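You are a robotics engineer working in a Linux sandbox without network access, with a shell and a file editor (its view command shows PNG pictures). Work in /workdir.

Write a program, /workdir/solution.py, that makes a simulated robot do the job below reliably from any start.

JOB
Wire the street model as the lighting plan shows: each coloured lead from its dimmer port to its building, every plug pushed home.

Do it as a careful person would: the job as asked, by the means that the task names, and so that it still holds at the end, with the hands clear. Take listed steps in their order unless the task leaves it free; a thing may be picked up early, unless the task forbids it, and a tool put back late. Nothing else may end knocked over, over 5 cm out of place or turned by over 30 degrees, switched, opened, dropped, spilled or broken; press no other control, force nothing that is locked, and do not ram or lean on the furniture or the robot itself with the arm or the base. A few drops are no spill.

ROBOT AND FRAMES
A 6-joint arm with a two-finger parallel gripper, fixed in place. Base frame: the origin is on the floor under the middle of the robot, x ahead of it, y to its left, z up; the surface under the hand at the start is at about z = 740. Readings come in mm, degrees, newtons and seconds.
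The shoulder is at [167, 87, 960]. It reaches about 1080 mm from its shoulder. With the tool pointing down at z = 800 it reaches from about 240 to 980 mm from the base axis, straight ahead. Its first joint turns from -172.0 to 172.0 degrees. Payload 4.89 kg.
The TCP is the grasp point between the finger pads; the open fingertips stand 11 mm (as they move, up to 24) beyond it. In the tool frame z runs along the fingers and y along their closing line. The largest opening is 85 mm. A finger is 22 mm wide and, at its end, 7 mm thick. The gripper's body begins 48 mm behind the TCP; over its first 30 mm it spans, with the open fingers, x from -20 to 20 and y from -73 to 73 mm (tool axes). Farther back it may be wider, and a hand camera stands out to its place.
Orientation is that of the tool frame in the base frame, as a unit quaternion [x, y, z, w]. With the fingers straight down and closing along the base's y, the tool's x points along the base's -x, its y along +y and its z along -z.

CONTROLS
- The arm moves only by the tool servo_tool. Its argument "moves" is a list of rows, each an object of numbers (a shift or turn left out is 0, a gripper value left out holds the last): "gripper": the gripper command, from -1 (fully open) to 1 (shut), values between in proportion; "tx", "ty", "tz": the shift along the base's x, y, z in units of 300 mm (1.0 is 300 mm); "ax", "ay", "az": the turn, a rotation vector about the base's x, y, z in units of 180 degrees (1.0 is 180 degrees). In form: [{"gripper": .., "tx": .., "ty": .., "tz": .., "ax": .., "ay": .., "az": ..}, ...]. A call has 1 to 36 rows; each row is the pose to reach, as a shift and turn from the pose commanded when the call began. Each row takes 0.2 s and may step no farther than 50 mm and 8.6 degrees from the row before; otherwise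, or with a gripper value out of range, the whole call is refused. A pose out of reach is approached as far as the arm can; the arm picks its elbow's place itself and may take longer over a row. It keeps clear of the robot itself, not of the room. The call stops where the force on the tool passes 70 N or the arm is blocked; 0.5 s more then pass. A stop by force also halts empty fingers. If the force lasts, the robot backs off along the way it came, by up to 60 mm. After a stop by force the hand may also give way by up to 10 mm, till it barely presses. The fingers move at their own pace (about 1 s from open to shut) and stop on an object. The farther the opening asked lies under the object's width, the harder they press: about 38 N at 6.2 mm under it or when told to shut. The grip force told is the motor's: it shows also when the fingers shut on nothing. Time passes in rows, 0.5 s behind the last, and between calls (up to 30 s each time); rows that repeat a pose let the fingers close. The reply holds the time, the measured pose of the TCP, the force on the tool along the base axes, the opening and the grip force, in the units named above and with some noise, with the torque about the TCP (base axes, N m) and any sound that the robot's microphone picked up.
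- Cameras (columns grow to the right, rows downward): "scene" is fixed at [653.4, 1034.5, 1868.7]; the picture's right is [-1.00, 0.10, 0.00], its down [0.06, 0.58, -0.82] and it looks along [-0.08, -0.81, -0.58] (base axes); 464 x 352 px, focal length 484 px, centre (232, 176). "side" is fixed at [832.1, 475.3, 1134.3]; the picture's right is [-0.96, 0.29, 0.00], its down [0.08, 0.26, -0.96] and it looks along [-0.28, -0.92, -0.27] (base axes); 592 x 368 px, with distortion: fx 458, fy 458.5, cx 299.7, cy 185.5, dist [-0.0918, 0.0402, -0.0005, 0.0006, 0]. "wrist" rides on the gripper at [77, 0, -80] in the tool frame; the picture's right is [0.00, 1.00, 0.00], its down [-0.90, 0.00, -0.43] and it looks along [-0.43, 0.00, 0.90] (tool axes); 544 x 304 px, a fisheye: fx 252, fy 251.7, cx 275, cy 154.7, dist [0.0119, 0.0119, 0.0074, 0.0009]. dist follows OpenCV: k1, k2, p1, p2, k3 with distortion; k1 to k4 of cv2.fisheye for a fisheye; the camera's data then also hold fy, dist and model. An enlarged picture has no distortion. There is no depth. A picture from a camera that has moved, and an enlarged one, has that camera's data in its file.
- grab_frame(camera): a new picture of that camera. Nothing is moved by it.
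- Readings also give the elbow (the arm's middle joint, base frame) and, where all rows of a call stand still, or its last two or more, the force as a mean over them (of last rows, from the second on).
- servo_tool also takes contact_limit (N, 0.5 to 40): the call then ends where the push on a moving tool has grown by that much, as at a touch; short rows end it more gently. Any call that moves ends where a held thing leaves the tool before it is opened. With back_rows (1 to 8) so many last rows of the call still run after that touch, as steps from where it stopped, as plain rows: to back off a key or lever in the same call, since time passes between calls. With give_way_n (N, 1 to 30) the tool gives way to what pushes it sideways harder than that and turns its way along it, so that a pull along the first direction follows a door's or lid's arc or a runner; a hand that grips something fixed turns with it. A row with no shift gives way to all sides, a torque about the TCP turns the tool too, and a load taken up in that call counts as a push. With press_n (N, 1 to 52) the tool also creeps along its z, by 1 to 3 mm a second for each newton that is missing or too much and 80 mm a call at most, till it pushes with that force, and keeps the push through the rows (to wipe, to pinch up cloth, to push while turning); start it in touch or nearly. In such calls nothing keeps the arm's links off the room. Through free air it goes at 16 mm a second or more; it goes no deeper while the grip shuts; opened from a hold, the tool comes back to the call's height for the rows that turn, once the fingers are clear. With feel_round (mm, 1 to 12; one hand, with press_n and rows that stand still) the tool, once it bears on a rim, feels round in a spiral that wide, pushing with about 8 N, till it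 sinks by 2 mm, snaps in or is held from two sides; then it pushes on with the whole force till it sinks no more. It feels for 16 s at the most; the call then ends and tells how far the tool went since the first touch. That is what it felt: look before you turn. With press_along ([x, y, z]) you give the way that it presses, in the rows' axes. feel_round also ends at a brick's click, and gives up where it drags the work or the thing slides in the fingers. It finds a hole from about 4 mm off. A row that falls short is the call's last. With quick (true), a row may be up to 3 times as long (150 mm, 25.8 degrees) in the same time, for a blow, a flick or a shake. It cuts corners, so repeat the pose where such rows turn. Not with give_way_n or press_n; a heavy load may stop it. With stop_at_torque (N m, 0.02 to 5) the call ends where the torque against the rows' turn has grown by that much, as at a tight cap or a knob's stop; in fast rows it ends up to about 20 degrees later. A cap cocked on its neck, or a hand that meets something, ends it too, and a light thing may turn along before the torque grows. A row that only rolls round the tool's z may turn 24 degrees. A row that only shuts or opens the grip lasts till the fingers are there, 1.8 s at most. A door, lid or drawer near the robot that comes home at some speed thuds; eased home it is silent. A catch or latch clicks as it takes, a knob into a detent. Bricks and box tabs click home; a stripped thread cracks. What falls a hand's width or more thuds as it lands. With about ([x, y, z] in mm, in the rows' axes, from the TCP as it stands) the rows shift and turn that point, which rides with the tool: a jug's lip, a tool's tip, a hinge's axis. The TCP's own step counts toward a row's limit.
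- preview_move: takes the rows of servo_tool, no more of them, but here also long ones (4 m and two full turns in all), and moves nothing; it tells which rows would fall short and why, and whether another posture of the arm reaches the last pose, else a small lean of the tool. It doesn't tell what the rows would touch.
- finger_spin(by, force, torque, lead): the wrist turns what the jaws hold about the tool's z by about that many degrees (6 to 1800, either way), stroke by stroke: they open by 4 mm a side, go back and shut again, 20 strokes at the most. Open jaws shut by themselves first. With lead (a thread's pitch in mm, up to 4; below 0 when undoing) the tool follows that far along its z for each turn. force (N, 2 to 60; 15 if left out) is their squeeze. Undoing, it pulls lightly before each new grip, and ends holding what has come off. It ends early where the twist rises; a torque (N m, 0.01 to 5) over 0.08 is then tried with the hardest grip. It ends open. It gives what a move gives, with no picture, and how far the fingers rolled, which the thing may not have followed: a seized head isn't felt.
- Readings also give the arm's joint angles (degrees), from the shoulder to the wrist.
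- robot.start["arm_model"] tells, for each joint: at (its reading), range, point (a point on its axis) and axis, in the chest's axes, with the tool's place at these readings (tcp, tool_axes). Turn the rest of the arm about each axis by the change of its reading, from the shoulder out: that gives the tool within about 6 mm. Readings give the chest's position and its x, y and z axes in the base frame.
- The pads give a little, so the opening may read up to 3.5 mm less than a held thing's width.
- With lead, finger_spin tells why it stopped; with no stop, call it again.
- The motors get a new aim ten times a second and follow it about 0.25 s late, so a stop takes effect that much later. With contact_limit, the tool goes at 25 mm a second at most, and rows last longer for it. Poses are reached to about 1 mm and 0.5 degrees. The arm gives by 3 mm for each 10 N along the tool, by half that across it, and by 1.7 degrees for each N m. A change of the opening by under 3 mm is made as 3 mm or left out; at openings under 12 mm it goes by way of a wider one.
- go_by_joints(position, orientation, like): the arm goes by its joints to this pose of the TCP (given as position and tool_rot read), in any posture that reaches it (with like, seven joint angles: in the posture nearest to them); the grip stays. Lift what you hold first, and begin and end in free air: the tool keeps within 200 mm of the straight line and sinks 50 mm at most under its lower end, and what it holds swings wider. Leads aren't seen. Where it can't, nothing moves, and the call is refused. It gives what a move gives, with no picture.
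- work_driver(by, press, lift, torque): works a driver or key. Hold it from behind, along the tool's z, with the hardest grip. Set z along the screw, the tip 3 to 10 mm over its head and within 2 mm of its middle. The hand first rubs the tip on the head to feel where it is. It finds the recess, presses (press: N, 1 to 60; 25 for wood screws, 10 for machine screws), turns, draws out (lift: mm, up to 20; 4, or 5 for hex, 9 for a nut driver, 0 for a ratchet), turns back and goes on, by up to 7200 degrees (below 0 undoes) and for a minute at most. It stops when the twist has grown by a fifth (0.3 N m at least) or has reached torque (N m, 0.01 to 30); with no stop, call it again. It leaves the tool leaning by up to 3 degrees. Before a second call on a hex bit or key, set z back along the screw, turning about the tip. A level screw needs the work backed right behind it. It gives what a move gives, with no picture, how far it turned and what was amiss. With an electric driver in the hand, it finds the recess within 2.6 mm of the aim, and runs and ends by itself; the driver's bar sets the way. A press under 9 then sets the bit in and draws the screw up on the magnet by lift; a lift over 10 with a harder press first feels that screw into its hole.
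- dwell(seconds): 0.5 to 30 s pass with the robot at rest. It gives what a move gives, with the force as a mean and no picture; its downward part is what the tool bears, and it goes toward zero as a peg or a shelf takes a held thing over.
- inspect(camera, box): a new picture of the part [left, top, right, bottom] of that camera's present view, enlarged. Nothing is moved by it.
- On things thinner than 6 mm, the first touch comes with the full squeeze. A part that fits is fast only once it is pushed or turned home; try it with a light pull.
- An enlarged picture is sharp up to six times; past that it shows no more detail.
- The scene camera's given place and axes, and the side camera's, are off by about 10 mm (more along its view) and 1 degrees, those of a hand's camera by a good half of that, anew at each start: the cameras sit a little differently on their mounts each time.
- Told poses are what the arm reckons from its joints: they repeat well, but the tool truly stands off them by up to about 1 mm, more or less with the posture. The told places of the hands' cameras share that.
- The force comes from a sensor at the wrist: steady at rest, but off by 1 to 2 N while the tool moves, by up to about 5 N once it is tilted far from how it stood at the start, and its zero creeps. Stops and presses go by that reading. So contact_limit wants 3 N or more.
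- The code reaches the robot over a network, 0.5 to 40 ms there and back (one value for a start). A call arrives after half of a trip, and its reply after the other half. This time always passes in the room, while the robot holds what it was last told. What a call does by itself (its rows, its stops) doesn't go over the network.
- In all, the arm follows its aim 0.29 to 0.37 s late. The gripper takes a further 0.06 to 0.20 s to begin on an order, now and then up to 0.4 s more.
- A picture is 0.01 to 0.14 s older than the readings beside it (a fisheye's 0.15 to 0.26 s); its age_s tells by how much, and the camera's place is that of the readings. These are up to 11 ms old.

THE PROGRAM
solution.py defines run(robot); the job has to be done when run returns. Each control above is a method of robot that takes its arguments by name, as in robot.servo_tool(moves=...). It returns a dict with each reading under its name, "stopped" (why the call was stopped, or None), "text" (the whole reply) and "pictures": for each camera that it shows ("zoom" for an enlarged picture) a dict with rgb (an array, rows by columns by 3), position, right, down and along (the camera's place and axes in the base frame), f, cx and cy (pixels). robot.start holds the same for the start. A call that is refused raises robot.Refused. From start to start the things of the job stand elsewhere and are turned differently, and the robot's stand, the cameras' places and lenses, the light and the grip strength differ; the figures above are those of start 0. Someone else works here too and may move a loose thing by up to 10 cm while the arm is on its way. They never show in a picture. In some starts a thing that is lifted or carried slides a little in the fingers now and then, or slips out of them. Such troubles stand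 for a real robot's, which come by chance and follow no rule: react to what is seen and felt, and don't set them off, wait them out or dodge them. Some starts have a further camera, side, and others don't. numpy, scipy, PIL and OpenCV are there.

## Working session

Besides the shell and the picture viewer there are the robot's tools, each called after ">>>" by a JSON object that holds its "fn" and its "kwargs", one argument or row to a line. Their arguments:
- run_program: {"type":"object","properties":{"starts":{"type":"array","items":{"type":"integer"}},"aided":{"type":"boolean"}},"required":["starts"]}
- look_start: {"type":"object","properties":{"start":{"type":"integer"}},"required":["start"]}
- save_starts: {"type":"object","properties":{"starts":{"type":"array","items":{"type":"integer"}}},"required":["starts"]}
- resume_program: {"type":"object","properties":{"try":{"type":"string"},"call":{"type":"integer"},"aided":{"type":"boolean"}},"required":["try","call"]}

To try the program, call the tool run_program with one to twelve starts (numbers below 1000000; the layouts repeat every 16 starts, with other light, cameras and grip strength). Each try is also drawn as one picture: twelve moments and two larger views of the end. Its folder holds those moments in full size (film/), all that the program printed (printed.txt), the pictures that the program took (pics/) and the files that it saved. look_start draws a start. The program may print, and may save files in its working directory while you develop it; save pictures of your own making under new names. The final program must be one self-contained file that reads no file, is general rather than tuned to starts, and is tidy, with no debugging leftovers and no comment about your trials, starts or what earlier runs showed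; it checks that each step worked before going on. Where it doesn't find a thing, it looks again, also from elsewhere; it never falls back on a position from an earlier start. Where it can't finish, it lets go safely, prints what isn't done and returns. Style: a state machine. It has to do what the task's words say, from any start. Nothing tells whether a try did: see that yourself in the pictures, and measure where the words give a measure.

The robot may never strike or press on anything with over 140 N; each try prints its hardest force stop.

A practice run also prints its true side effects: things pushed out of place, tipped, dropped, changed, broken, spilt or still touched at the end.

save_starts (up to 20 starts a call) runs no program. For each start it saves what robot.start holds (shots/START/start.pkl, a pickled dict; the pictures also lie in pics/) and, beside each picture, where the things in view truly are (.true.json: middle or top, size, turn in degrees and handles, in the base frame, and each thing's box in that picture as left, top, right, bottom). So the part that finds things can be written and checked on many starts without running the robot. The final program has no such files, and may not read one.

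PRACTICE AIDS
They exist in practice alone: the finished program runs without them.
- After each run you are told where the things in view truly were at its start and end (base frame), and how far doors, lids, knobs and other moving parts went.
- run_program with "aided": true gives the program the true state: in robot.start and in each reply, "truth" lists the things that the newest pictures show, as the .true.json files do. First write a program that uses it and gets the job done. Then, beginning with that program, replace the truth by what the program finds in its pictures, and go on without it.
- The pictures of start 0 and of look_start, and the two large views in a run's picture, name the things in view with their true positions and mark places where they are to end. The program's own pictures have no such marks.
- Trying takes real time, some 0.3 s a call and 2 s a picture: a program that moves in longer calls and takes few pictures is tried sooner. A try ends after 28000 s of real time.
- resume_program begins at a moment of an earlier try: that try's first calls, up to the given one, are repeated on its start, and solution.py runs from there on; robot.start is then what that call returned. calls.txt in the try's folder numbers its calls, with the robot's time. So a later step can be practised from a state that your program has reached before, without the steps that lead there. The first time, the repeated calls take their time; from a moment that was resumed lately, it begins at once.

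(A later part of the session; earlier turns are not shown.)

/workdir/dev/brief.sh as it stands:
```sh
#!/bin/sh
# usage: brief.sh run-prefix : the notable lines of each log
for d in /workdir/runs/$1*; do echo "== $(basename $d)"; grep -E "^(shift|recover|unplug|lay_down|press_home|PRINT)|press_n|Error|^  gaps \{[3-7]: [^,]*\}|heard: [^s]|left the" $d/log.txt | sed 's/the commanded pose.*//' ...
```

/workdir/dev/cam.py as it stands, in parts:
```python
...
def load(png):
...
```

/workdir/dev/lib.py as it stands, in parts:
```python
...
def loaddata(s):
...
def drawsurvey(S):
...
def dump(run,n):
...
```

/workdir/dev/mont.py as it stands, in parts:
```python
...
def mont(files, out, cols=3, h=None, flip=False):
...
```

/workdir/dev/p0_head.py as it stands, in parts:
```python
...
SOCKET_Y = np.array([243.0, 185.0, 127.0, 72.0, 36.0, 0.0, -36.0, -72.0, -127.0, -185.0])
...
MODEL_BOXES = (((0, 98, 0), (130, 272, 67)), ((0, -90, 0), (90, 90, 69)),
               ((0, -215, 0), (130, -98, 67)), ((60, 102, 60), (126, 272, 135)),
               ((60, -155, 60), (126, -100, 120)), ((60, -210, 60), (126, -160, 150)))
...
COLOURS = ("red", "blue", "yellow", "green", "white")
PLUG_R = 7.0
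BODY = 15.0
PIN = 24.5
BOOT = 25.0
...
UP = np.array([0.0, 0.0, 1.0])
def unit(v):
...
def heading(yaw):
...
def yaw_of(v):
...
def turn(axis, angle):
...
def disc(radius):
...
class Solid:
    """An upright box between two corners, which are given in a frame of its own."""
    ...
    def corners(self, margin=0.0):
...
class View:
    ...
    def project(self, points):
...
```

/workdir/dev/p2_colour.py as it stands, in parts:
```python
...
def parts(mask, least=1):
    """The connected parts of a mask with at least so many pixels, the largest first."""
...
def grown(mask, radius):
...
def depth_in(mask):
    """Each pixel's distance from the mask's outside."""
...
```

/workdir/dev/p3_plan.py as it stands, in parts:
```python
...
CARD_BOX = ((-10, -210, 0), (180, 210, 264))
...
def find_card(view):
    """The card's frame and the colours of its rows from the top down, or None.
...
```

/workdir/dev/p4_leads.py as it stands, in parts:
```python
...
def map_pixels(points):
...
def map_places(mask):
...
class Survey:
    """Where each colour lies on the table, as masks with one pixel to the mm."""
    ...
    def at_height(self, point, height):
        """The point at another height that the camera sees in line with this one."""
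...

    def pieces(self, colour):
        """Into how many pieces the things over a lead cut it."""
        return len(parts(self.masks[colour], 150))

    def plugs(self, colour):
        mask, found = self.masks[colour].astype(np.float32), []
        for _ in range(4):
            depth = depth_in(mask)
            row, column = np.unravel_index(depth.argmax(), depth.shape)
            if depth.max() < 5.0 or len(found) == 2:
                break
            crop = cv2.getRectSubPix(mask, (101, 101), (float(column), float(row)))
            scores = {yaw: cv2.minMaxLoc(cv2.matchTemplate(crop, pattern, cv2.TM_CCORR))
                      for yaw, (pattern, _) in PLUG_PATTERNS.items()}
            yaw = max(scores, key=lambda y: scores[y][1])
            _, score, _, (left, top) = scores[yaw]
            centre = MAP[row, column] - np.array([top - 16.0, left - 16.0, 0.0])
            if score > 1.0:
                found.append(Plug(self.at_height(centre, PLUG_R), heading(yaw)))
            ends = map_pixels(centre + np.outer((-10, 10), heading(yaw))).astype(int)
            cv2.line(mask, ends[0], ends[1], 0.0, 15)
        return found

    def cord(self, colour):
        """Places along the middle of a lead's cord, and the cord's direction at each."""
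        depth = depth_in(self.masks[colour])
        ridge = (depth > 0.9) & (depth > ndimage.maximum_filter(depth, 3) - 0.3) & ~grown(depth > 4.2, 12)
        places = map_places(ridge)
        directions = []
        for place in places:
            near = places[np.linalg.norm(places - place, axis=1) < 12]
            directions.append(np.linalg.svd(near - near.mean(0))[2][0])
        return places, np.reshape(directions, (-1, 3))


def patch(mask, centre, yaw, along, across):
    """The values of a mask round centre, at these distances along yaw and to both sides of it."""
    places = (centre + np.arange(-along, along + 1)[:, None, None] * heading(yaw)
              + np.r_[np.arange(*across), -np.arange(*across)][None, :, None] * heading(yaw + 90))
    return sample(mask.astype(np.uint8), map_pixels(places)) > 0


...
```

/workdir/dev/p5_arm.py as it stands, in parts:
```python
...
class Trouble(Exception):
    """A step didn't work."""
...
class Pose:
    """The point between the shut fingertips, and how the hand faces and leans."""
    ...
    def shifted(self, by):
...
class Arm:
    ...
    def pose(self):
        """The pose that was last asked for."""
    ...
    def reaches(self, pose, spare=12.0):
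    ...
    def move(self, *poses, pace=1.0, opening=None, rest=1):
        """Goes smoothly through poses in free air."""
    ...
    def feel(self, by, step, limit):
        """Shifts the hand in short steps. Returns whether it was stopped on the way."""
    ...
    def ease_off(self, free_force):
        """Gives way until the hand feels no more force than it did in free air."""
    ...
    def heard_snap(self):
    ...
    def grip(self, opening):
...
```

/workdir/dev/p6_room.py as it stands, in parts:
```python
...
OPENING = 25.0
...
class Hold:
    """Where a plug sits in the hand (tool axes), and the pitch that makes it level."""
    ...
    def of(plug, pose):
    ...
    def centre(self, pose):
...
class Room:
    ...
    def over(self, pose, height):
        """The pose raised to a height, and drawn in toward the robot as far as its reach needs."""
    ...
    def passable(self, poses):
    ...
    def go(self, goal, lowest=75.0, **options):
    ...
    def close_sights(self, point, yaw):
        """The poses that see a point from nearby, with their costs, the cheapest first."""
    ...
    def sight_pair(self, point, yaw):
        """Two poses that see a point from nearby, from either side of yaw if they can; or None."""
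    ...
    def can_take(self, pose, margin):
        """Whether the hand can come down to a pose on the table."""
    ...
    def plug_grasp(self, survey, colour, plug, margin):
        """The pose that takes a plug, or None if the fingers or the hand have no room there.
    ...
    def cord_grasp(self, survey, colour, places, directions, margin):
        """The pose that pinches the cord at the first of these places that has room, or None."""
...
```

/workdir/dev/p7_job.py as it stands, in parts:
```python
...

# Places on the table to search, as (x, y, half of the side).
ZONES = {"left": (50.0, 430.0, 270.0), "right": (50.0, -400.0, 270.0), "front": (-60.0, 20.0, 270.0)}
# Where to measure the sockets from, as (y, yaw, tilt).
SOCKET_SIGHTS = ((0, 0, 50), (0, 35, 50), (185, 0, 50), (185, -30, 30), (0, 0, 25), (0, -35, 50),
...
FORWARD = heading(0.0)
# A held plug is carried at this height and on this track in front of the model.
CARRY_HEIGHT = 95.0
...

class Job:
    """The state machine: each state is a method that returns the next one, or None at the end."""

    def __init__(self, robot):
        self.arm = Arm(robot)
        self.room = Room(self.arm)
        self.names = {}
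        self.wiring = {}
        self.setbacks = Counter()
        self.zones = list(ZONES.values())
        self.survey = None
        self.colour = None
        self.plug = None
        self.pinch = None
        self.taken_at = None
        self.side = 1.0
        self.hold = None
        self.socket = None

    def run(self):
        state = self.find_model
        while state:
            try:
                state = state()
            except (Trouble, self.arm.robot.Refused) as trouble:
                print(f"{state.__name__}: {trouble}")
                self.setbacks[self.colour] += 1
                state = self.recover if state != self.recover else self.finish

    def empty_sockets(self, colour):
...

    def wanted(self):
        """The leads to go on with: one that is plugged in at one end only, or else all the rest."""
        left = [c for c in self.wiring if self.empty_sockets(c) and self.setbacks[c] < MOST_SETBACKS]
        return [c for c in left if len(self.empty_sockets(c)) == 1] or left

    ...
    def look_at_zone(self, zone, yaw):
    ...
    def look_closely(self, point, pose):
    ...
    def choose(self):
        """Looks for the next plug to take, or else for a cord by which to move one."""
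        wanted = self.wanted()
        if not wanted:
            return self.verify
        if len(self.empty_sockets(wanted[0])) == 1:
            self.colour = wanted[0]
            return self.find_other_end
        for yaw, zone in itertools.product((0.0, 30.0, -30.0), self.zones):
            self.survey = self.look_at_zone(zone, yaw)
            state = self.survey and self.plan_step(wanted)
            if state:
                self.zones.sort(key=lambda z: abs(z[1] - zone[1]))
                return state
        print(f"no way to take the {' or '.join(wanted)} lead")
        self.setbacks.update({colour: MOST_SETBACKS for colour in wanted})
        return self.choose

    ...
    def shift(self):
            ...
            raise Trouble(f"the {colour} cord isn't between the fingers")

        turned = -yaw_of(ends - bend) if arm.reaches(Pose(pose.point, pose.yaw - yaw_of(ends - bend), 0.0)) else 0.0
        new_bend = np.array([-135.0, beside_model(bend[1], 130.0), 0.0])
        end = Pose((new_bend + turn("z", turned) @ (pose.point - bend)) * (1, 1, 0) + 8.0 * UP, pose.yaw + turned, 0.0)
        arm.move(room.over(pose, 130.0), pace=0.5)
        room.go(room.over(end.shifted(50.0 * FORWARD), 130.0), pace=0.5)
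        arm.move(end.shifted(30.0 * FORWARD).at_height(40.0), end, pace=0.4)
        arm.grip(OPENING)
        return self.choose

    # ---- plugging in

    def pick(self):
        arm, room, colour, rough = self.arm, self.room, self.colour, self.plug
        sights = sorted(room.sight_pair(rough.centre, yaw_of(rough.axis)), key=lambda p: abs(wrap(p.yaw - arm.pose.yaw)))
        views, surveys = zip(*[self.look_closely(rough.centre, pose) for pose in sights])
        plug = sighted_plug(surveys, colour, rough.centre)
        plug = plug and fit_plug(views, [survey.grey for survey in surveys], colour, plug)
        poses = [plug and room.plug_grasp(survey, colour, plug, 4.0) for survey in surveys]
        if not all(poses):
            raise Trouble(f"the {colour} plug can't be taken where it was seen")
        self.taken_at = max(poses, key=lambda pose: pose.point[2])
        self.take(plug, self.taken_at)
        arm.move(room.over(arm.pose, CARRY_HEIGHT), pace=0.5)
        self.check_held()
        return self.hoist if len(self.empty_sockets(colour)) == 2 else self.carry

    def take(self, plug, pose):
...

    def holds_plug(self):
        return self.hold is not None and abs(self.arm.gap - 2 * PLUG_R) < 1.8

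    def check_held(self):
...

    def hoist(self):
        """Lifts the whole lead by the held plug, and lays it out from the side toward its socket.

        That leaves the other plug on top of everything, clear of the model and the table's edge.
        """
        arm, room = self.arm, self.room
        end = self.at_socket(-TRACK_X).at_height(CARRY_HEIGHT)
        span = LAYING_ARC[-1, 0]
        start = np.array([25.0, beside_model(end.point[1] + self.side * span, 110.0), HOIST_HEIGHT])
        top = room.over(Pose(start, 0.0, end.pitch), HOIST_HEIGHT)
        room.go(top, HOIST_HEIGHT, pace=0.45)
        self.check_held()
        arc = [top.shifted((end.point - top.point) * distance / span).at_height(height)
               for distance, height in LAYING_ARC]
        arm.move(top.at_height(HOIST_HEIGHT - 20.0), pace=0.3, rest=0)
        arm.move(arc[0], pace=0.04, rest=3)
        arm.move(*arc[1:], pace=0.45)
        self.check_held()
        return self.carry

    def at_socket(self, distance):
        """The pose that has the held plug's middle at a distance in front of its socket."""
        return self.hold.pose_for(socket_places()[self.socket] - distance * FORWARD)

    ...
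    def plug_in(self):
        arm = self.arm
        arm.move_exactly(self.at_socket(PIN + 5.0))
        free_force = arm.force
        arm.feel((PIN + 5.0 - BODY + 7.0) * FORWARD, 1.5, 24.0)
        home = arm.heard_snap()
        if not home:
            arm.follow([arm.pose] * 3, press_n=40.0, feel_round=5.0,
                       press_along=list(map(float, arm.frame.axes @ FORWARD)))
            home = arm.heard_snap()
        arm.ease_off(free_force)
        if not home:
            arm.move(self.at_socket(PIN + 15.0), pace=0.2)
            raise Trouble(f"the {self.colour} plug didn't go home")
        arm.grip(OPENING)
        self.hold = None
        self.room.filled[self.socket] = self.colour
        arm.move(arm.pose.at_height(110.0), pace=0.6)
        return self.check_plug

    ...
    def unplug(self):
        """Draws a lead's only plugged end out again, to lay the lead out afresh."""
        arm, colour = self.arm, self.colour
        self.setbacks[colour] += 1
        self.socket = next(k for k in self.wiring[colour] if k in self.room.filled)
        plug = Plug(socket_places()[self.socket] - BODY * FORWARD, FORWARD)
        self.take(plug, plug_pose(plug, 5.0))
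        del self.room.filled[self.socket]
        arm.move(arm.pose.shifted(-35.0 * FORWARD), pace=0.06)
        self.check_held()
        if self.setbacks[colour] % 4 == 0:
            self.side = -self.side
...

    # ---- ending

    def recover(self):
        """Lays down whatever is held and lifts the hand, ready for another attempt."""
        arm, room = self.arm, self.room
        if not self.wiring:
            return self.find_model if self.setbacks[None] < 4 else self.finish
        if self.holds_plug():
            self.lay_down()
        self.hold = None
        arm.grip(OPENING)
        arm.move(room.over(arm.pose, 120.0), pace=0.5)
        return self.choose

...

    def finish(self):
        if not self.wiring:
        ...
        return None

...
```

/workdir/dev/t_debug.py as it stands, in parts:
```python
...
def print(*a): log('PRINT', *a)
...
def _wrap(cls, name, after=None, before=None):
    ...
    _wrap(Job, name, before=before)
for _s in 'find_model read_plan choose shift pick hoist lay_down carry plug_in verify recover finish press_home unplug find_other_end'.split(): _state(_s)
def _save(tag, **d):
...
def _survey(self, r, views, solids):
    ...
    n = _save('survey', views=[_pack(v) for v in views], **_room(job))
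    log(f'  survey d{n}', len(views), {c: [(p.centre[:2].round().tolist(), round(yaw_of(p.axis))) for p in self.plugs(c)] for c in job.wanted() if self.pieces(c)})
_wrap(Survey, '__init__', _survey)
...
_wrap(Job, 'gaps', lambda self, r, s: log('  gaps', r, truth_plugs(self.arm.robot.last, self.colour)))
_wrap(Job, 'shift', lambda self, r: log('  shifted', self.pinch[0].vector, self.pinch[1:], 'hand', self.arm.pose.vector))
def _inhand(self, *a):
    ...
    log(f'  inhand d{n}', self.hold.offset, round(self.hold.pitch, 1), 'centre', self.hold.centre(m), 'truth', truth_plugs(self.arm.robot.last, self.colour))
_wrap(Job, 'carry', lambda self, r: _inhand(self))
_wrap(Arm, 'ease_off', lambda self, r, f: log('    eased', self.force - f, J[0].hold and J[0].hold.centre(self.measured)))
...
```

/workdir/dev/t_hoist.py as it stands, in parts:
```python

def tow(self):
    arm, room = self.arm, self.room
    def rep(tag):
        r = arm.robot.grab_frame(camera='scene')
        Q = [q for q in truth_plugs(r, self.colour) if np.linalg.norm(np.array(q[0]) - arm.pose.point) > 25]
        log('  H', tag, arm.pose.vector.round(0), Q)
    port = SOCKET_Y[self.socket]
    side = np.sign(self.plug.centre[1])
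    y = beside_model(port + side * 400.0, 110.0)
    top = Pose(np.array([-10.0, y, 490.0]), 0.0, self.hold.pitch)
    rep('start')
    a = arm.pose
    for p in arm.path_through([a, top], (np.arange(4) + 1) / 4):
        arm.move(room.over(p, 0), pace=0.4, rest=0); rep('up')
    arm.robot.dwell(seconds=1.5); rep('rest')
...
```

```bash
cd /workdir && for s in 0 1 2 5; do echo == $s; grep -B1 -A9 "^shift" runs/019_start$s/log.txt | grep -E "survey d[0-9]+ 4|shifted|^shift|PRINT" | cut -c1-230; done
```

```text
== 0
  survey d9 4 {'blue': [([182.0, 257.0], 24), ([153.0, 295.0], 32)]}
shift #84 t=159 blue 4 at [-15. 430. 417.   0.  -1.] gap 25.2
  shifted [-22.  320.    0.   80.7   0. ] (array([-22., 320.,   4.]), array([167.5, 275.9,   7. ])) hand [-134.   402.2    8.    91.9    0. ]
  survey d11 4 {'blue': [([67.0, 330.0], 32), ([42.0, 402.0], 44)]}
== 1
  survey d1 4 {'blue': [([71.0, 302.0], 12), ([63.0, 345.0], 12)], 'green': [([123.0, 474.0], 8), ([128.0, 430.0], 8)]}
shift #25 t=44 blue 4 at [-86. 430. 399.   0.   9.] gap 25.1
  shifted [-150.   281.     0.    94.3    0. ] (array([-150.,  281.,    4.]), array([ 67.4, 323.2,   7. ])) hand [-134.   401.8    8.    79.4    0. ]
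  survey d3 4 {'blue': [([47.0, 341.0], -48), ([58.0, 289.0], -24)], 'green': [([128.0, 430.0], 8), ([123.0, 474.0], 8)]}
  survey d26 4 {'green': [([128.0, 430.0], 8), ([123.0, 474.0], 8)]}
shift #229 t=459 green 6 at [-86. 430. 399.   0.   9.] gap 25.1
  shifted [-98.  423.    0.  101.7   0. ] (array([-98., 423.,   4.]), array([125.6, 451.9,   7. ])) hand [-133.9  423.9    8.    92.7    0. ]
  survey d28 4 {'green': [([81.0, 406.0], 12), ([84.0, 471.0], 4)]}
  survey d37 4 {'yellow': [([-0.0, -270.0], -32)]}
shift #308 t=611 yellow 5 at [-125.   20.  417.   -0.   -1.] gap 25.7
  shifted [-146.  -196.     0.   333.2    0. ] (array([-179., -140.,    4.]), array([  -0.2, -270.3,    7. ])) hand [ -75.4 -370.8    8.     9.1    0. ]
  survey d39 4 {'yellow': [([13.0, -255.0], 60)]}
  survey d40 4 {}
  survey d41 4 {'red': [([218.0, -388.0], 32), ([195.0, -351.0], 32)], 'yellow': [([67.0, -294.0], 28), ([17.0, -248.0], 60)], 'white': [([38.0, -418.0], -28), ([15.0, -456.0], -28)]}
== 2
  survey d1 4 {'blue': [([87.0, 322.0], -32), ([63.0, 287.0], -28)], 'green': [([239.0, 420.0], -8), ([231.0, 377.0], -8)], 'white': []}
shift #25 t=42 blue 4 at [-86. 430. 399.   0.   9.] gap 25.2
  shifted [-116.   414.     0.    63.7    0. ] (array([-116.,  414.,    4.]), array([ 74.9, 304.3,   7. ])) hand [-135.   414.     8.    91.1    0. ]
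  survey d3 4 {'blue': [([59.0, 361.0], -40), ([49.0, 289.0], -28)], 'green': [([238.0, 421.0], -8), ([231.0, 377.0], -8)], 'white': []}
  survey d11 4 {'green': [([237.0, 421.0], -8), ([231.0, 377.0], -8)], 'white': []}
shift #98 t=187 green 6 at [-86. 430. 399.   0.   9.] gap 25.2
  shifted [ 11.  432.    0.   78.8   0. ] (array([ 11., 432.,   4.]), array([234.4, 399.2,   7. ])) hand [-134.   432.1    8.    85.5    0. ]
  survey d13 4 {'green': [([85.0, 452.0], -4), ([81.0, 383.0], 0)], 'white': []}
== 5
  survey d9 4 {'blue': [([131.0, 287.0], 12), ([116.0, 329.0], 20)], 'green': [([202.0, 326.0], 4), ([-46.0, 312.0], 108)]}
shift #116 t=271 blue 4 at [-15. 430. 417.   0.  -1.] gap 25.3
  shifted [-95.  275.    0.   98.2   0. ] (array([-95., 275.,   4.]), array([123.3, 307.7,   7. ])) hand [-134.   401.9    8.    84.9    0. ]
  survey d11 4 {'blue': [([66.0, 295.0], -12), ([40.0, 314.0], -24)], 'green': [([-66.0, 386.0], 144), ([204.0, 328.0], -8)]}
shift #131 t=300 blue 4 at [-15. 430. 417.   0.  -1.] gap 24.9
  shifted [-128.   416.     0.    57.5    0. ] (array([-128.,  416.,    4.]), array([ 53.2, 304.2,   7. ])) hand [-135.   416.     8.    88.7    0. ]
  survey d13 4 {'blue': [([40.0, 304.0], -12)], 'green': [([-67.0, 392.0], 148), ([204.0, 327.0], -8)]}
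shift #146 t=330 blue 4 at [-15. 430. 417.   0.  -1.] gap 24.9
  shifted [-149.   436.     0.    55.3    0. ] (array([-149.,  436.,    4.]), array([ 40.2, 303.7,   7. ])) hand [-131.7  438.3    8.   108.7    0. ]
  survey d15 4 {'blue': [([23.0, 310.0], -4), ([-33.0, 347.0], -48)], 'green': [([-94.0, 446.0], 124), ([203.0, 324.0], -8)]}
shift #161 t=360 green 6 at [-15. 430. 417.   0.  -1.] gap 24.9
PRINT shift: there is no clear way for the hand
  survey d17 4 {'blue': [([24.0, 310.0], -4), ([-31.0, 347.0], -44)], 'green': [([153.0, 313.0], 12), ([-49.0, 389.0], 112)]}
  survey d27 4 {'blue': [([-25.0, 347.0], -36), ([30.0, 318.0], -12)]}
shift #257 t=571 blue 4 at [-15. 430. 417.   0.  -1.] gap 25.3
  shifted [-140.   457.     0.    49.9    0. ] (array([-140.,  457.,    4.]), array([  2.5, 332.6,   7. ])) hand [-123.6  447.     8.   127.     0. ]
  survey d29 4 {'blue': [([34.0, 312.0], -8), ([-11.0, 363.0], -32)]}
  survey d63 4 {'yellow': [([141.0, -229.0], -12), ([128.0, -270.0], -12)]}
shift #594 t=1320 yellow 5 at [ -15. -400.  417.    0.   -1.] gap 25.3
  shifted [ -87.  -223.     0.   -96.7    0. ] (array([ -87., -223.,    4.]), array([ 134.2, -249.3,    7. ])) hand [-135.  -345.     8.   -86.5    0. ]
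  survey d65 4 {'yellow': [([67.0, -295.0], 24), ([57.0, -226.0], 0)]}
```

```bash
cd /workdir && python3 dev/x_fit2.py 019_start0 019_start1 019_start2 019_start5 | grep -v "truth 7.0 90"; grep -A14 "^pick #3[5-7]" runs/019_start1/log.txt | cut -c1-200 | head -30
```

```text
019_start0 [32, 33] yellow new [-0.9 -1.2  0. ] 0.2 -0.6 | old [-0.9 -1.2  0. ] | guess z 12.0 truth 12.0 90 0.4
019_start1 [46, 47] yellow new [-0.2 -1.  -1. ] 88.7 -25.2 | old [-0.2 -1.  -1. ] | guess z 17.0 truth 15.0 65 0.7
019_start1 [53, 54] yellow new [ 0.7 -0.6  0.4] -42.1 -38.2 | old [ 0.7 -0.6  0.4] | guess z 20.0 truth 16.0 52 0.8
019_start1 [56, 57] yellow new [ 0.5 -1.2 -0.8] -42.5 -38.5 | old [ 0.5 -1.2 -0.8] | guess z 17.0 truth 16.0 52 0.7
019_start1 [61, 62] yellow new [ 0.5 -1.5 -1.2] -76.2 -33.9 | old [ 0.5 -1.5 -1.2] | guess z 16.0 truth 15.0 56 0.7
019_start1 [103, 104] red    new [ 0.5 -1.2 -0.2] 1.0 -20.7 | old [ 0.5 -1.2 -0.2] | guess z 12.0 truth 12.0 69 0.7
019_start2 [8, 9] blue   new [-0.9  0.5 -0.6] 0.5 2.7 | old [-0.9  0.5 -0.6] | guess z 9.0 truth 8.0 94 0.7
019_start5 [18, 19] green  new [ 0.   1.6 -1.2] -16.6 -10.2 | old [ 0.   1.6 -1.2] | guess z 10.0 truth 10.0 80 0.6
pick #365 t=725 yellow 0 at [ -74. -340.  301.    0.   -1.] gap 25.1
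  survey d46 1 {'yellow': [([-48.0, -396.0], -76)]}
  survey d47 1 {'yellow': [([-53.0, -398.0], -64)]}
  fit (array([ -49.2, -392. ,   14. ]), -79.3, -25.2) truth [([-49.0, -391.0, 15.0], 12, 65), ([-15.0, 2.0, 38.0], 180, 90)]
    #373 {'contact_limit': 6.0} [ -49.6 -389.1    8.5] F [-0.7 -0.7 -0.6] gap 25.1 []
carry #375 t=747 yellow 0 at [ -50. -389.   95.  -79.   -0.] gap 12.7
  inhand d48 [-3.  -0.  -5.4] 25.3 centre [-38.3 243.4  38.5] truth [([-48.0, 244.0, 26.0], -175, 115), ([-15.0, 2.0, 38.0], 180, 90)]
plug_in #379 t=759 yellow 0 at [-39. 243.  32.   0.  25.] gap 12.4
    #382 {'contact_limit': 24.0} [ -9.8 243.1  31.7] F [-2.2 -0.1 -0.6] gap 0.0 ['stopped in row 15: the held thing left the tool; the commanded pose is now the measured one']
    #383 {'press_n': 40.0, 'feel_round': 5.0} [ -9.9 242.7  32.5] F [-7.9  5.5 -1.2] gap 0.0 ['the tool went since the first touch: [-0.5, -0.6, 0.8]']
    eased [0.3 0.8 0.1] [ -9.6 242.7  38.6]
PRINT plug_in: the yellow plug didn't go home
recover #388 t=789 yellow 0 at [-40. 243.  32.   0.  25.] gap 0.0
choose #390 t=794 yellow 0 at [-40. 243. 120.   0.  25.] gap 24.8
find_other_end #390 t=794 yellow 0 at [-40. 243. 120.   0.  25.] gap 24.8
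```

```bash
cd /workdir && cat > dev/x_hand.py <<'E'
import sys; sys.path.insert(0,'dev'); from lib import *
ims=[]
for a in sys.argv[1:]:
    run,n=a.split(':'); d=dump(run,int(n)); v=d['view']; im=bgr(v.rgb).copy()
    p=d['pose']; pose=Pose(p[:3],p[3],p[4]); hold=Hold(*d['hold']); c=hold.centre(pose); ax=turn('z',pose.yaw)@turn('y',-(pose.pitch-hold.pitch))[:,0]
    for along,r in ((-BODY,PLUG_R),(BODY,PLUG_R),(-BOOT,2.6),(PIN,1)):
        ring=[c+along*ax+r*(math.cos(t)*heading(pose.yaw+90)+math.sin(t)*UP) for t in np.linspace(0,2*math.pi,20)]
        for q in v.project(ring): cv2.circle(im,q.astype(int),1,(255,0,255),-1)
    im=cv2.rotate(im,cv2.ROTATE_180); cv2.putText(im,a[4:],(5,20),0,0.7,(0,255,255),2); ims.append(cv2.resize(im,(400,400)))
mont(ims,'v/a.png',3)
E
python3 dev/x_hand.py 019_start1:48 017_start0:5 017_start0:15 017_start6:42 017_start5:31 017_start6:25
```

```text
(no output)
```

View /workdir/v/a.png

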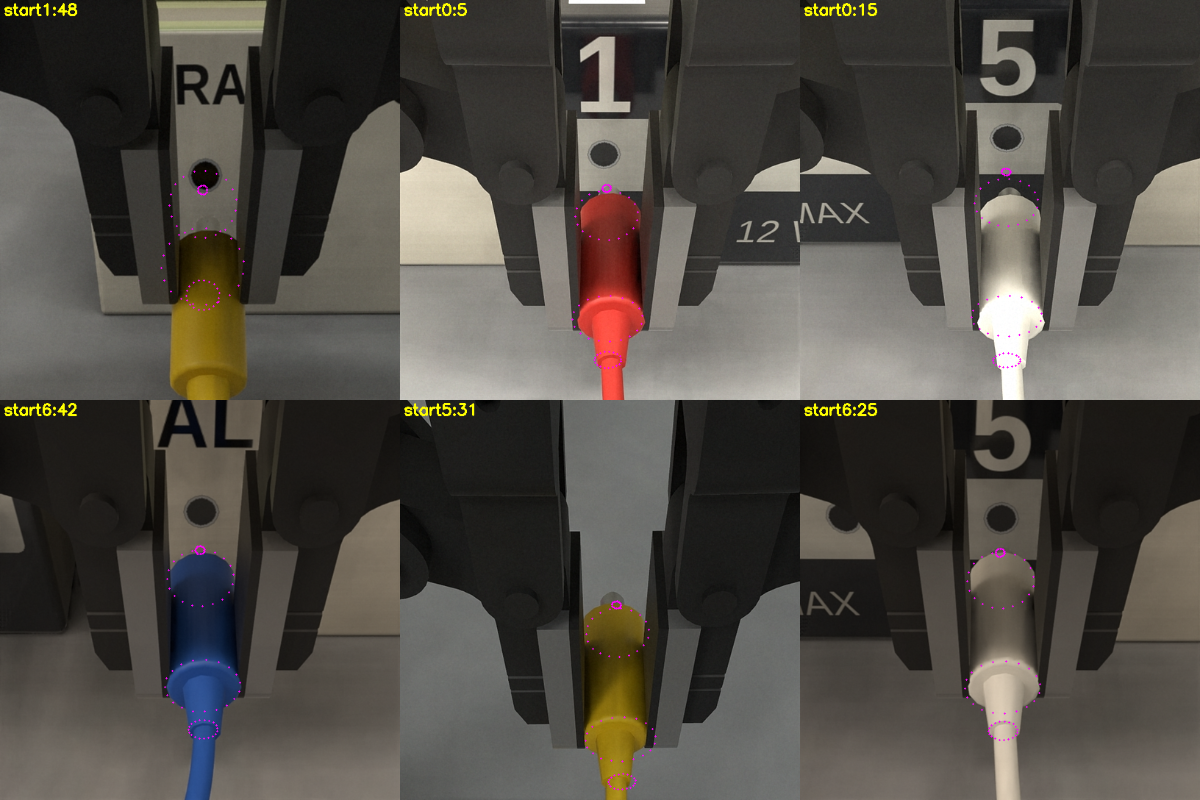

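```bash
cd /workdir && cp dev/p7_job.py dev/old_p7_hoist.txt && python3 - <<'E'
s=open('dev/p7_job.py').read()
def rep(a,b,new):
    global s
    i=s.index(a); j=s.index(b,i); s=s[:i]+new+s[j:]
rep("# Places on the table to search","# Where to measure",'''# Places on the table to search, as (x, y, half of the side): on the left (1), right (-1) and in front.
ZONES = {1: (50.0, 430.0, 270.0), -1: (50.0, -400.0, 270.0), 0: (-60.0, 20.0, 270.0)}
''')
rep("# A held plug is carried","class Job",'''# A held plug is carried at this height, and on this track in front of the model.
CARRY_HEIGHT = 95.0
TRACK_X = -70.0
# A lead is first drawn tail first to here. Its other plug stays about TAIL_LAG behind, and comes
# to rest about OPEN_LAG to the side of the socket that takes the held plug.
TOW_X = -120.0
TAIL_LAG = 85.0
OPEN_LAG = 300.0
# Plugs that lie farther back than this would catch on the model's corner.
FARTHEST_X = 110.0
# The heights at which a lead hangs free from one plug, and from the middle of its cord.
HOIST_HEIGHT = 470.0
FOLDED_HEIGHT = 340.0
# The way down that lays a lead out from the middle of its cord, as (x, height).
LAYING_ARC = ((70, 250), (0, 205), (-80, 140), (-120, 70), (-135, 8))
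MOST_SETBACKS = 12


def wall_y(side):
    """Where the model ends on its left (1) or right (-1)."""
    return MODEL_BOXES[0][1][1] if side > 0 else MODEL_BOXES[2][0][1]


@dataclass(frozen=True)
class Lead:
    """A loose lead as a survey shows it."""
    colour: str
    survey: Survey

    @property
    def side(self):
        return 1 if map_places(self.survey.masks[self.colour])[:, 1].mean() > 0 else -1

    @property
    def plugs(self):
        """The plugs that are in sight, the one nearer to the model first."""
        return sorted(self.survey.plugs(self.colour), key=lambda plug: self.side * plug.centre[1])


''')
rep("        self.zones = list(ZONES.values())","    def run(self)",'''        self.shifts = Counter()
        self.sides = {}
        self.surveys = []
        self.colour = None
        self.socket = None
        self.plug = None
        self.other_plug = None
        self.pinch = None
        self.taken_at = None
        self.hold = None

''')
rep("        for yaw, zone in itertools.product((0.0, 30.0, -30.0), self.zones):","    # ---- plugging in",'''        known = [side for side in (1, -1) if any(self.sides.get(c, side) == side for c in wanted)]
        for yaw, sides in ((0.0, known), (0.0, ZONES), (30.0, ZONES), (-30.0, ZONES)):
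            nearest_first = sorted(sides, key=lambda side: abs(ZONES[side][1] - self.arm.pose.point[1]))
            self.surveys = list(filter(None, (self.look_at_zone(ZONES[side], yaw) for side in nearest_first)))
            state = self.plan_step(wanted)
            if state:
                return state
        print(f"no way to take the {' or '.join(wanted)} lead")
        self.setbacks.update({colour: MOST_SETBACKS for colour in wanted})
        return self.choose

    def takeable(self, survey, colour, plug):
        pose = self.room.plug_grasp(survey, colour, plug, 7.0)
        return bool(pose and self.room.sight_pair(plug.centre, pose.yaw))

    def roomy_side(self, colour, side):
        """This side, unless the plugs in the sockets leave no room there for a trailing plug."""
        resting = SOCKET_Y[self.wiring[colour][0]] + side * OPEN_LAG
        return side if all(side * (resting - SOCKET_Y[k]) > 55.0 for k in self.room.filled) else -side

    def plan_step(self, wanted):
        """Takes the uppermost leads first, and among them those with the longest way to their port."""
        leads = [Lead(c, max(self.surveys, key=lambda survey: survey.masks[c].sum())) for c in wanted]
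        leads = [lead for lead in leads if lead.survey.masks[lead.colour].sum() > 1000]
        self.sides.update({lead.colour: lead.side for lead in leads})
        for lead in sorted(leads, key=lambda lead: (lead.survey.covered(lead.colour),
                                                    lead.side * SOCKET_Y[self.wiring[lead.colour][0]])):
            colour, plugs = lead.colour, lead.plugs
            self.colour, self.socket = colour, self.wiring[colour][0]
            free = [plug for plug in plugs if self.takeable(lead.survey, colour, plug)]
            ready = (len(plugs) == 2 and free and free[0] is plugs[0] and plugs[1].centre[0] < FARTHEST_X
                     and self.roomy_side(colour, lead.side) == lead.side and self.setbacks[colour] % 3 < 2)
            if not ready and self.shifts[colour] <= self.setbacks[colour] + (not free):
                self.pinch = self.choose_pinch(lead)
                if self.pinch:
                    return self.shift
            if free:
                self.plug = free[self.setbacks[colour] // 3 % len(free)]
                self.other_plug = next((plug for plug in plugs if plug is not self.plug), self.plug)
                return self.pick
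        return None

    def find_other_end(self):
        """Looks for the loose plug of a lead that is plugged in at its other end."""
        colour = self.colour
        self.socket, = self.empty_sockets(colour)
        expected = (-40.0, SOCKET_Y[self.wiring[colour][0]] + self.sides[colour] * OPEN_LAG, 190.0)
        for zone in (expected, ZONES[0], ZONES[self.sides[colour]]):
            survey = self.look_at_zone(zone, 0.0)
            for self.plug in survey.plugs(colour) if survey else []:
                ready = self.takeable(survey, colour, self.plug) and self.setbacks[colour] % 3 < 2
                return self.pick if ready else self.unplug
        return self.unplug

    # ---- moving a lead by its cord

    def choose_pinch(self, lead):
        """A pose on the cord, as near to its middle as there is room, and the way the plugs lie."""
        places, directions = lead.survey.cord(lead.colour)
        ends = np.mean([plug.centre for plug in lead.plugs] or [places[np.argmax(places[:, 0])]], axis=0)
        order = lead.survey.from_middle(lead.colour, places, ends)[::3]
        pose = self.room.cord_grasp(lead.survey, lead.colour, places[order], directions[order], 7.0)
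        return pose and (pose, yaw_of(ends - places[order[0]]))

    def free_lane(self, side):
        """The y beside the model where a lead can be laid within reach, on the fewest others."""
        others = np.any([survey.leads(but=self.colour) for survey in self.surveys], axis=0)

        def cost(distance):
            y = wall_y(side) + side * distance
            crossed = patch(others, np.array([20.0, y, 0.0]), 0.0, 90, (0, 55)).sum()
            within_reach = self.room.can_take(Pose(np.array([85.0, y, 2.0]), 0.0, 5.0), 10.0)
            return not within_reach, crossed + 4.0 * distance

        return wall_y(side) + side * min(range(135, 300, 15), key=cost)

    def pinch_cord(self, rough):
        arm, room, colour = self.arm, self.room, self.colour
        sights = room.close_sights(rough.point, rough.yaw)
        if not sights:
            raise Trouble(f"the {colour} cord can't be seen from nearby")
        _, close = self.look_closely(rough.point, sights[0][1])
        places, directions = close.cord(colour)
        distances = np.linalg.norm(places - rough.point, axis=1)
        order = [k for k in np.argsort(distances)[::2] if distances[k] < 40.0]
        pose = room.cord_grasp(close, colour, places[order], directions[order], 4.0)
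        if pose is None:
            raise Trouble(f"the {colour} cord can't be pinched where it was seen")
        room.go(pose.at_height(25.0))
        free_force = arm.force
        if arm.feel(-20.0 * UP, 4.0, 6.0) or not arm.feel(-9.0 * UP, 0.7, 4.0):
            raise Trouble("the fingertips didn't find the table beside the cord")
        arm.ease_off(free_force)
        if not 1.0 < arm.grip(0.0) < 5.0:
            raise Trouble(f"the {colour} cord isn't between the fingers")

    def shift(self):
        """Lifts a loose lead by its cord and lays it out beside the model, its plugs to the back."""
        arm, room, colour = self.arm, self.room, self.colour
        rough, plugs_yaw = self.pinch
        self.shifts[colour] += 1
        side = self.sides[colour] = self.roomy_side(colour, self.sides[colour])
        self.pinch_cord(rough)
        y = self.free_lane(side)
        ways = [[room.over(Pose(np.array([x, y, z], float), yaw, 0.0), 0.0)
                 for x, z in ((LAYING_ARC[0][0], FOLDED_HEIGHT), *LAYING_ARC)]
                for yaw in (arm.pose.yaw - plugs_yaw, 90.0, -90.0)]
        way = next(filter(room.passable, ways), None)
        if way is None:
            raise Trouble(f"there is no room to lay the {colour} lead out")
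        room.go(way[0], FOLDED_HEIGHT, pace=0.45, rest=5)
        arm.move(*way[1:], pace=0.35)
        arm.grip(OPENING)
        return self.choose

''')
s=s.replace("return self.hoist if len","return self.tow if len")
rep("    def hoist(self):","    def at_socket",'''    def tow(self):
        """Draws the lead tail first, till its other plug is clear of the model's front corner."""
        trailing, side = self.other_plug.centre * (1, 1, 0), self.sides[self.colour]
        stage = np.array([TOW_X + TAIL_LAG, side * max(side * trailing[1], side * wall_y(side) + 115.0), 0.0])
        way = unit(stage - trailing) if trailing[0] > stage[0] + 30.0 else -FORWARD
        yaw = float(np.clip(yaw_of(-way), -45.0, 45.0))
        apart = np.clip((self.plug.centre - trailing) @ heading(yaw_of(self.plug.axis) + 90.0), -45.0, 45.0)
        goal = stage + TAIL_LAG * way + apart * heading(yaw + 90.0)
        goal[0] = np.clip(goal[0], TOW_X, TRACK_X)
        self.room.go(self.room.over(Pose(goal, yaw, self.hold.pitch), CARRY_HEIGHT), CARRY_HEIGHT, pace=0.5)
        self.check_held()
        return self.carry

''')
s=s.replace("abs(self.arm.gap - 2 * PLUG_R) < 1.8","abs(self.arm.gap - 2 * PLUG_R) < 1.1")
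s=s.replace('''        home = arm.heard_snap()
        if not home:
            arm.follow''','''        home = arm.heard_snap()
        if not home and self.holds_plug():
            arm.follow''')
rep('''        if self.setbacks[colour] % 4 == 0:''',"    # ---- ending",'''        return self.lay_aside

    def lay_aside(self):
        """Lifts the whole lead by the held plug, and lays it down beside the model."""
        arm, room, colour = self.arm, self.room, self.colour
        side = self.sides[colour] = self.roomy_side(colour, self.sides[colour])
        y = self.free_lane(side)
        end = Pose(np.array([110.0, y, 22.0]), 0.0, 5.0)
        room.go(room.over(Pose(np.array([60.0, y, 0.0]), 0.0, 5.0), HOIST_HEIGHT), HOIST_HEIGHT, pace=0.45)
        arm.move(arm.pose.at_height(HOIST_HEIGHT - 50.0), pace=0.08)
        arm.move(room.over(end, 250.0), room.over(end, 120.0), end, pace=0.4)
        arm.feel(-20.0 * UP, 2.0, 4.0)
        self.let_go()
        return self.choose

    def put_back(self):
        """Lays a lead's second plug on the table where it was taken."""
        self.room.go(self.taken_at.shifted(20.0 * UP), CARRY_HEIGHT, pace=0.5)
        self.arm.feel(-19.0 * UP, 2.0, 4.0)
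        self.let_go()
        return self.choose

    def let_go(self):
        self.hold = None
        self.arm.grip(OPENING)
        self.arm.move(self.room.over(self.arm.pose, 110.0), pace=0.6)

''')
s=s.replace('''        arm.grip(OPENING)
        self.hold = None
        self.room.filled[self.socket] = self.colour
        arm.move(arm.pose.at_height(110.0), pace=0.6)
''','''        self.room.filled[self.socket] = self.colour
        self.let_go()
''')
rep("    def recover(self):","    def finish(self):",'''    def recover(self):
        """Lays down whatever is held and lifts the hand, ready for another attempt."""
        if not self.wiring:
            return self.find_model if self.setbacks[None] < 4 else self.finish
        if self.hold and self.arm.gap > PLUG_R and self.setbacks[self.colour] <= MOST_SETBACKS:
            return self.lay_aside if len(self.empty_sockets(self.colour)) == 2 else self.put_back
        self.let_go()
        return self.choose

''')
open('dev/p7_job.py','w').write(s)

s=open('dev/p4_leads.py').read()
rep("    def pieces(self, colour):","    def plugs(self",'''    def covered(self, colour):
        """Whether another lead lies across this one, and so cuts it into pieces."""
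        pieces = parts(self.masks[colour], 150)
        return len(parts(np.any(pieces, axis=0) | grown(self.leads(but=colour), 3))) < len(
            parts(np.any(pieces, axis=0))) + len(parts(grown(self.leads(but=colour), 3))) and len(pieces) > 1

''')
s=s.replace('''        return places, np.reshape(directions, (-1, 3))
''','''        return places, np.reshape(directions, (-1, 3))

    def from_middle(self, colour, places, ends):
        """The order of places on a cord, from its middle toward the plugs."""
        return np.argsort(-np.linalg.norm(places - ends, axis=1))
''')
open('dev/p4_leads.py','w').write(s)
E
```

```text
(no output)
```

```bash
cd /workdir && python3 - <<'E'
def rep(a,b,new):
    global s
    i=s.index(a); j=s.index(b,i); s=s[:i]+new+s[j:]
s=open('dev/p4_leads.py').read()
rep("    def covered(self, colour):","    def plugs(self",'''    def covered(self, colour):
        """Whether something lies across a lead, and so cuts it into pieces."""
        return len(parts(self.masks[colour], 150)) > 1

''')
rep("\n    def from_middle(","\n\ndef patch","")
open('dev/p4_leads.py','w').write(s)
s=open('dev/p7_job.py').read()
rep("        ends = np.mean([plug.centre for plug in lead.plugs]","    def free_lane",'''        ends = np.array([plug.centre for plug in lead.plugs] or [places[np.argmax(places[:, 0])]])
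        order = np.argsort(-np.linalg.norm(places[:, None] - ends, axis=2).min(1))[::3]
        pose = self.room.cord_grasp(lead.survey, lead.colour, places[order], directions[order], 7.0)
        return pose and (pose, yaw_of(ends.mean(0) - places[order[0]]))

''')
s=s.replace("        self.taken_at = None\n","")
s=s.replace('''        self.taken_at = max(poses, key=lambda pose: pose.point[2])
        self.take(plug, self.taken_at)
''','''        self.take(plug, max(poses, key=lambda pose: pose.point[2]))
''')
rep("        arm.grip(0.0)\n        self.hold = Hold.of","    def holds_plug",'''        if abs(arm.grip(0.0) - 2 * PLUG_R) > 1.1:
            raise Trouble(f"the fingers didn't close on the {self.colour} plug")
        self.hold = Hold.of(plug, arm.measured)

''')
rep("    def put_back(self):","    def let_go",'''    def put_back(self):
        """Lays a lead's second plug on the table again, to the side of its first."""
        side = self.sides[self.colour]
        y = SOCKET_Y[self.filled_socket()] + side * OPEN_LAG
        self.room.go(Pose(np.array([-90.0, y, 22.0]), side * 55.0, 5.0), CARRY_HEIGHT, pace=0.5)
        self.arm.feel(-20.0 * UP, 2.0, 4.0)
        self.let_go()
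        return self.choose

''')
s=s.replace("self.socket = next(k for k in self.wiring[colour] if k in self.room.filled)","self.socket = self.filled_socket()")
s=s.replace('''    def wanted(self):''','''    def filled_socket(self):
        return next(socket for socket in self.wiring[self.colour] if socket in self.room.filled)

    def wanted(self):''')
s=s.replace("SOCKET_Y[self.wiring[colour][0]] + self.sides[colour] * OPEN_LAG, 190.0)","SOCKET_Y[self.filled_socket()] + self.sides[colour] * OPEN_LAG, 190.0)")
open('dev/p7_job.py','w').write(s)
s=open('dev/t_debug.py').read()
s=s.replace("pick hoist lay_down carry","pick tow lay_aside put_back carry").replace("if self.pieces(c)","if self.masks[c].sum() > 200")
s=s.replace("self.pinch[0].vector, self.pinch[1:], 'hand'","self.pinch[0].vector, round(self.pinch[1]), 'hand'")
s=s.replace("_wrap(Job, 'carry', lambda self, r: _inhand(self))","_wrap(Job, 'carry', lambda self, r: _inhand(self))")
open('dev/t_debug.py','w').write(s)
E
sed -i 's/unplug|lay_down|/unplug|put_back|lay_aside|/' dev/brief.sh
cat > dev/x_choose.py <<'E'
import sys; sys.path.insert(0,'dev'); from lib import *
d=loaddata(16); print(d.keys(), list(d['views'].keys()))
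E
python3 dev/x_choose.py; cat dev/x_plan.py
```

```text
dict_keys(['frame', 'mount', 'views', 'left', 'right', 'truth']) ['label2', 'label6', 'plan', 'left0', 'left1', 'left2', 'left3', 'right0', 'right1', 'right2', 'right3']
import sys; sys.path.insert(0,'dev'); from lib import *
import time
class Fake:
    Refused=KeyError
    def __init__(s): s.start=pickle.load(open('shots/0/start.pkl','rb'))
for s in map(int,sys.argv[1:]):
    d=loaddata(s); V=d['views']; t=time.time()
    job=Job(Fake()); job.arm.frame=d['frame']; room=job.room
    room.card=Solid(*CARD_BOX,find_card(V['plan'])[0])
    job.wiring={c:(3+k,b) for k,(c,b) in enumerate(zip(COLOURS,(1,8,0,9,2)))}
    SS={z:Survey([V[k] for k in V if k[:4]==z],room.solids) for z in ("left","righ")}
    line=''
    for c in COLOURS:
        t=time.time(); job.survey=SS["left" if c in ("blue","green") else "righ"]; st=job.plan_step([c])
        line+=f' {c}:{st and st.__name__}'
        if st==job.shift: line+=f'{job.pinch[0].vector[[0,1,3]].round()}'
        if time.time()-t>1: line+=f'({time.time()-t:.0f}s)'
    print(s,line)
```

```bash
cd /workdir && cat > dev/x_plan.py <<'E'
import sys; sys.path.insert(0,'dev'); from lib import *
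import time
class Fake:
    Refused=KeyError
    def __init__(s): s.start=pickle.load(open('shots/0/start.pkl','rb'))
for s in map(int,sys.argv[1:]):
    d=loaddata(s); V=d['views']; t=time.time()
    job=Job(Fake()); job.arm.frame=d['frame']; room=job.room
    room.card=Solid(*CARD_BOX,find_card(V['plan'])[0])
    job.wiring={c:(3+k,b) for k,(c,b) in enumerate(zip(COLOURS,(1,8,0,9,2)))}
    job.surveys=[Survey([V[k] for k in V if k[:4]==z],room.solids) for z in ("left","righ")]
    line=''
    while job.wanted():
        st=job.plan_step(job.wanted())
        if not st: line+=f' STUCK {job.wanted()}'; break
        c=job.colour; line+=f' {c}:{st.__name__}'
        if st==job.shift:
            side=job.roomy_side(c,job.sides[c]); y=job.free_lane(side); pose,py=job.pinch
            ways = [[room.over(Pose(np.array([x, y, z], float), yaw, 0.0), 0.0) for x, z in ((LAYING_ARC[0][0], FOLDED_HEIGHT), *LAYING_ARC)] for yaw in (pose.yaw - py, 90.0, -90.0)]
            ok=[int(room.passable(w)) for w in ways]
            line+=f'{pose.point[:2].round().astype(int)}->{y:.0f}{"X" if side!=job.sides[c] else ""}{"" if ok[0] else ok}{"" if room.can_take(Pose(np.array([85.0, y, 2.0]), 0.0, 5.0), 10.0) else "FAR"}'
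            top=ways[0][0].point; 
            if abs(top[0]-70)>1: line+=f'top{top[:2].round().astype(int)}'
        for k in job.wiring[c]: room.filled[k]=c
        for S in job.surveys:
            S.masks[c][:]=False
            for o in COLOURS: S.masks[o]=cv2.morphologyEx(S.masks[o].astype(np.uint8),cv2.MORPH_CLOSE,disc(5))>0
            S.bodies = np.any([grown(depth_in(mask) > 5.0, 5) for mask in S.masks.values()], axis=0)
    print(s%16,d['frame'].origin[:2].round(),line,f'({time.time()-t:.0f}s)',flush=True)
E
python3 dev/x_plan.py 16 17 18 21 22 23 24 25 26 27 28 29 30 31
```

```text
0 [ 486. -389.]  red:pick green:shift[ 47 371]->422 white:pick yellow:shift[ -70 -216]->-350 blue:shift[ -9 345]->407 (3s)
1 [ 629. -388.]  red:shift[  32 -500]->-350 green:shift[-99 429]->407FARtop[-23 359] blue:shift[-150  280]->407FARtop[-23 359] white:pick yellow:shift[-141 -125]->-350 (3s)
2 [ 595. -281.]  red:pick green:shift[ 10 432]->452top[ -3 399] yellow:shift[ -44 -283]->-350 blue:shift[-115  417]->407top[ 20 374] white:pick (3s)
5 [ 488. -388.]  red:shift[  27 -368]->-350 green:shift[-11 404]->407 white:shift[ -80 -500]->-350 yellow:shift[ -87 -229]->-350 blue:shift[-94 279]->407 (4s)
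6 [ 557. -461.]  red:pick green:pick yellow:shift[ -85 -293]->-350 blue:shift[-76 288]->407top[ 14 385] white:shift[ -28 -378]->-350 (3s)
7 [ 630. -389.]  red:shift[ -11 -396]->-350 green:shift[-51 325]->437FARtop[-48 372] white:shift[ -98 -531]->-350 yellow:shift[ -61 -217]->-350 blue:shift[ 19 359]->407FARtop[-23 359] (3s)
8 [ 593. -424.]  blue:shift[-121  364]->437top[-11 398] green:shift[  3 399]->407top[  2 376] white:pick red:shift[  89 -331]->407Xtop[  2 376] yellow:shift[  18 -301]->-350 (4s)
9 [ 664. -354.]  red:pick green:shift[-104  421]->407FARtop[-47 340] white:shift[ -18 -420]->-380 yellow:shift[-111 -286]->-350 STUCK ['blue'] (3s)
10 [ 593. -353.]  red:shift[  65 -350]->-395 green:shift[-88 396]->407top[  4 371] yellow:shift[-146 -349]->-350 blue:shift[-150  314]->407top[  4 371] white:shift[ -50 -543]->-350 (4s)
11 [ 488. -389.]  red:shift[ -10 -338]->-365 green:shift[-53 490]->407 yellow:shift[-113 -273]->-350 white:pick blue:shift[-102  263]->407 (3s)
12 [ 593. -424.]  red:shift[  43 -359]->-365 green:pick yellow:shift[-111 -206]->-350 blue:shift[-50 305]->407top[  2 376] white:shift[  14 -469]->-350 (3s)
13 [ 523. -352.]  red:shift[  25 -313]->-350 green:pick white:pick yellow:shift[ -30 -451]->-350 blue:shift[-47 411]->407 (3s)
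14 [ 488. -389.]  red:pick green:shift[-22 398]->407 yellow:shift[-103 -360]->-350 blue:shift[-150  328]->407 white:shift[ -58 -424]->-350 (3s)
15 [ 592. -495.]  green:pick red:shift[-135 -334]->407Xtop[-29 371] yellow:shift[-108 -336]->-350top[  31 -327] blue:shift[-148  402]->407top[-29 371] white:pick (3s)
```

```bash
cd /workdir && cat > dev/x_maps.py <<'E'
import sys; sys.path.insert(0,'dev'); from lib import *
class Fake:
    Refused=KeyError
    def __init__(s): s.start=pickle.load(open('shots/0/start.pkl','rb'))
ims=[]
for s in map(int,sys.argv[1:]):
    d=loaddata(s); V=d['views']; job=Job(Fake()); job.arm.frame=d['frame']; room=job.room
    room.card=Solid(*CARD_BOX,find_card(V['plan'])[0])
    SS=[Survey([V[k] for k in V if k[:4]==z],room.solids) for z in ("left","righ")]
    o=np.maximum(*[drawsurvey(S) for S in SS])
    for b in room.model+[room.card]: cv2.polylines(o,[cv2.convexHull(map_pixels(b.corners()).astype(np.int32))],True,(160,160,160),2)
    cv2.line(o,(0,510),(1320,510),(0,120,255),2)
    for z,col in ((2,(255,0,255)),(250,(255,255,0)),(340,(120,120,0))):
        for y in range(-650,650,12):
            xs=[x for x in range(-200,340,6) if job.arm.reaches(Pose(np.array([x,y,z],float),0,0))]
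            if xs and max(xs)<330: cv2.circle(o,map_pixels(np.array([max(xs),y,0.])).astype(int),3,col,-1)
    cv2.putText(o,str(s%16),(640,80),0,2,(0,255,255),4); ims.append(cv2.resize(o,None,fx=0.45,fy=0.45,interpolation=cv2.INTER_AREA))
mont(ims,'v/a.png',2)
E
python3 dev/x_maps.py 17 23 24 25 26 31 16 18
```

```text
(no output)
```

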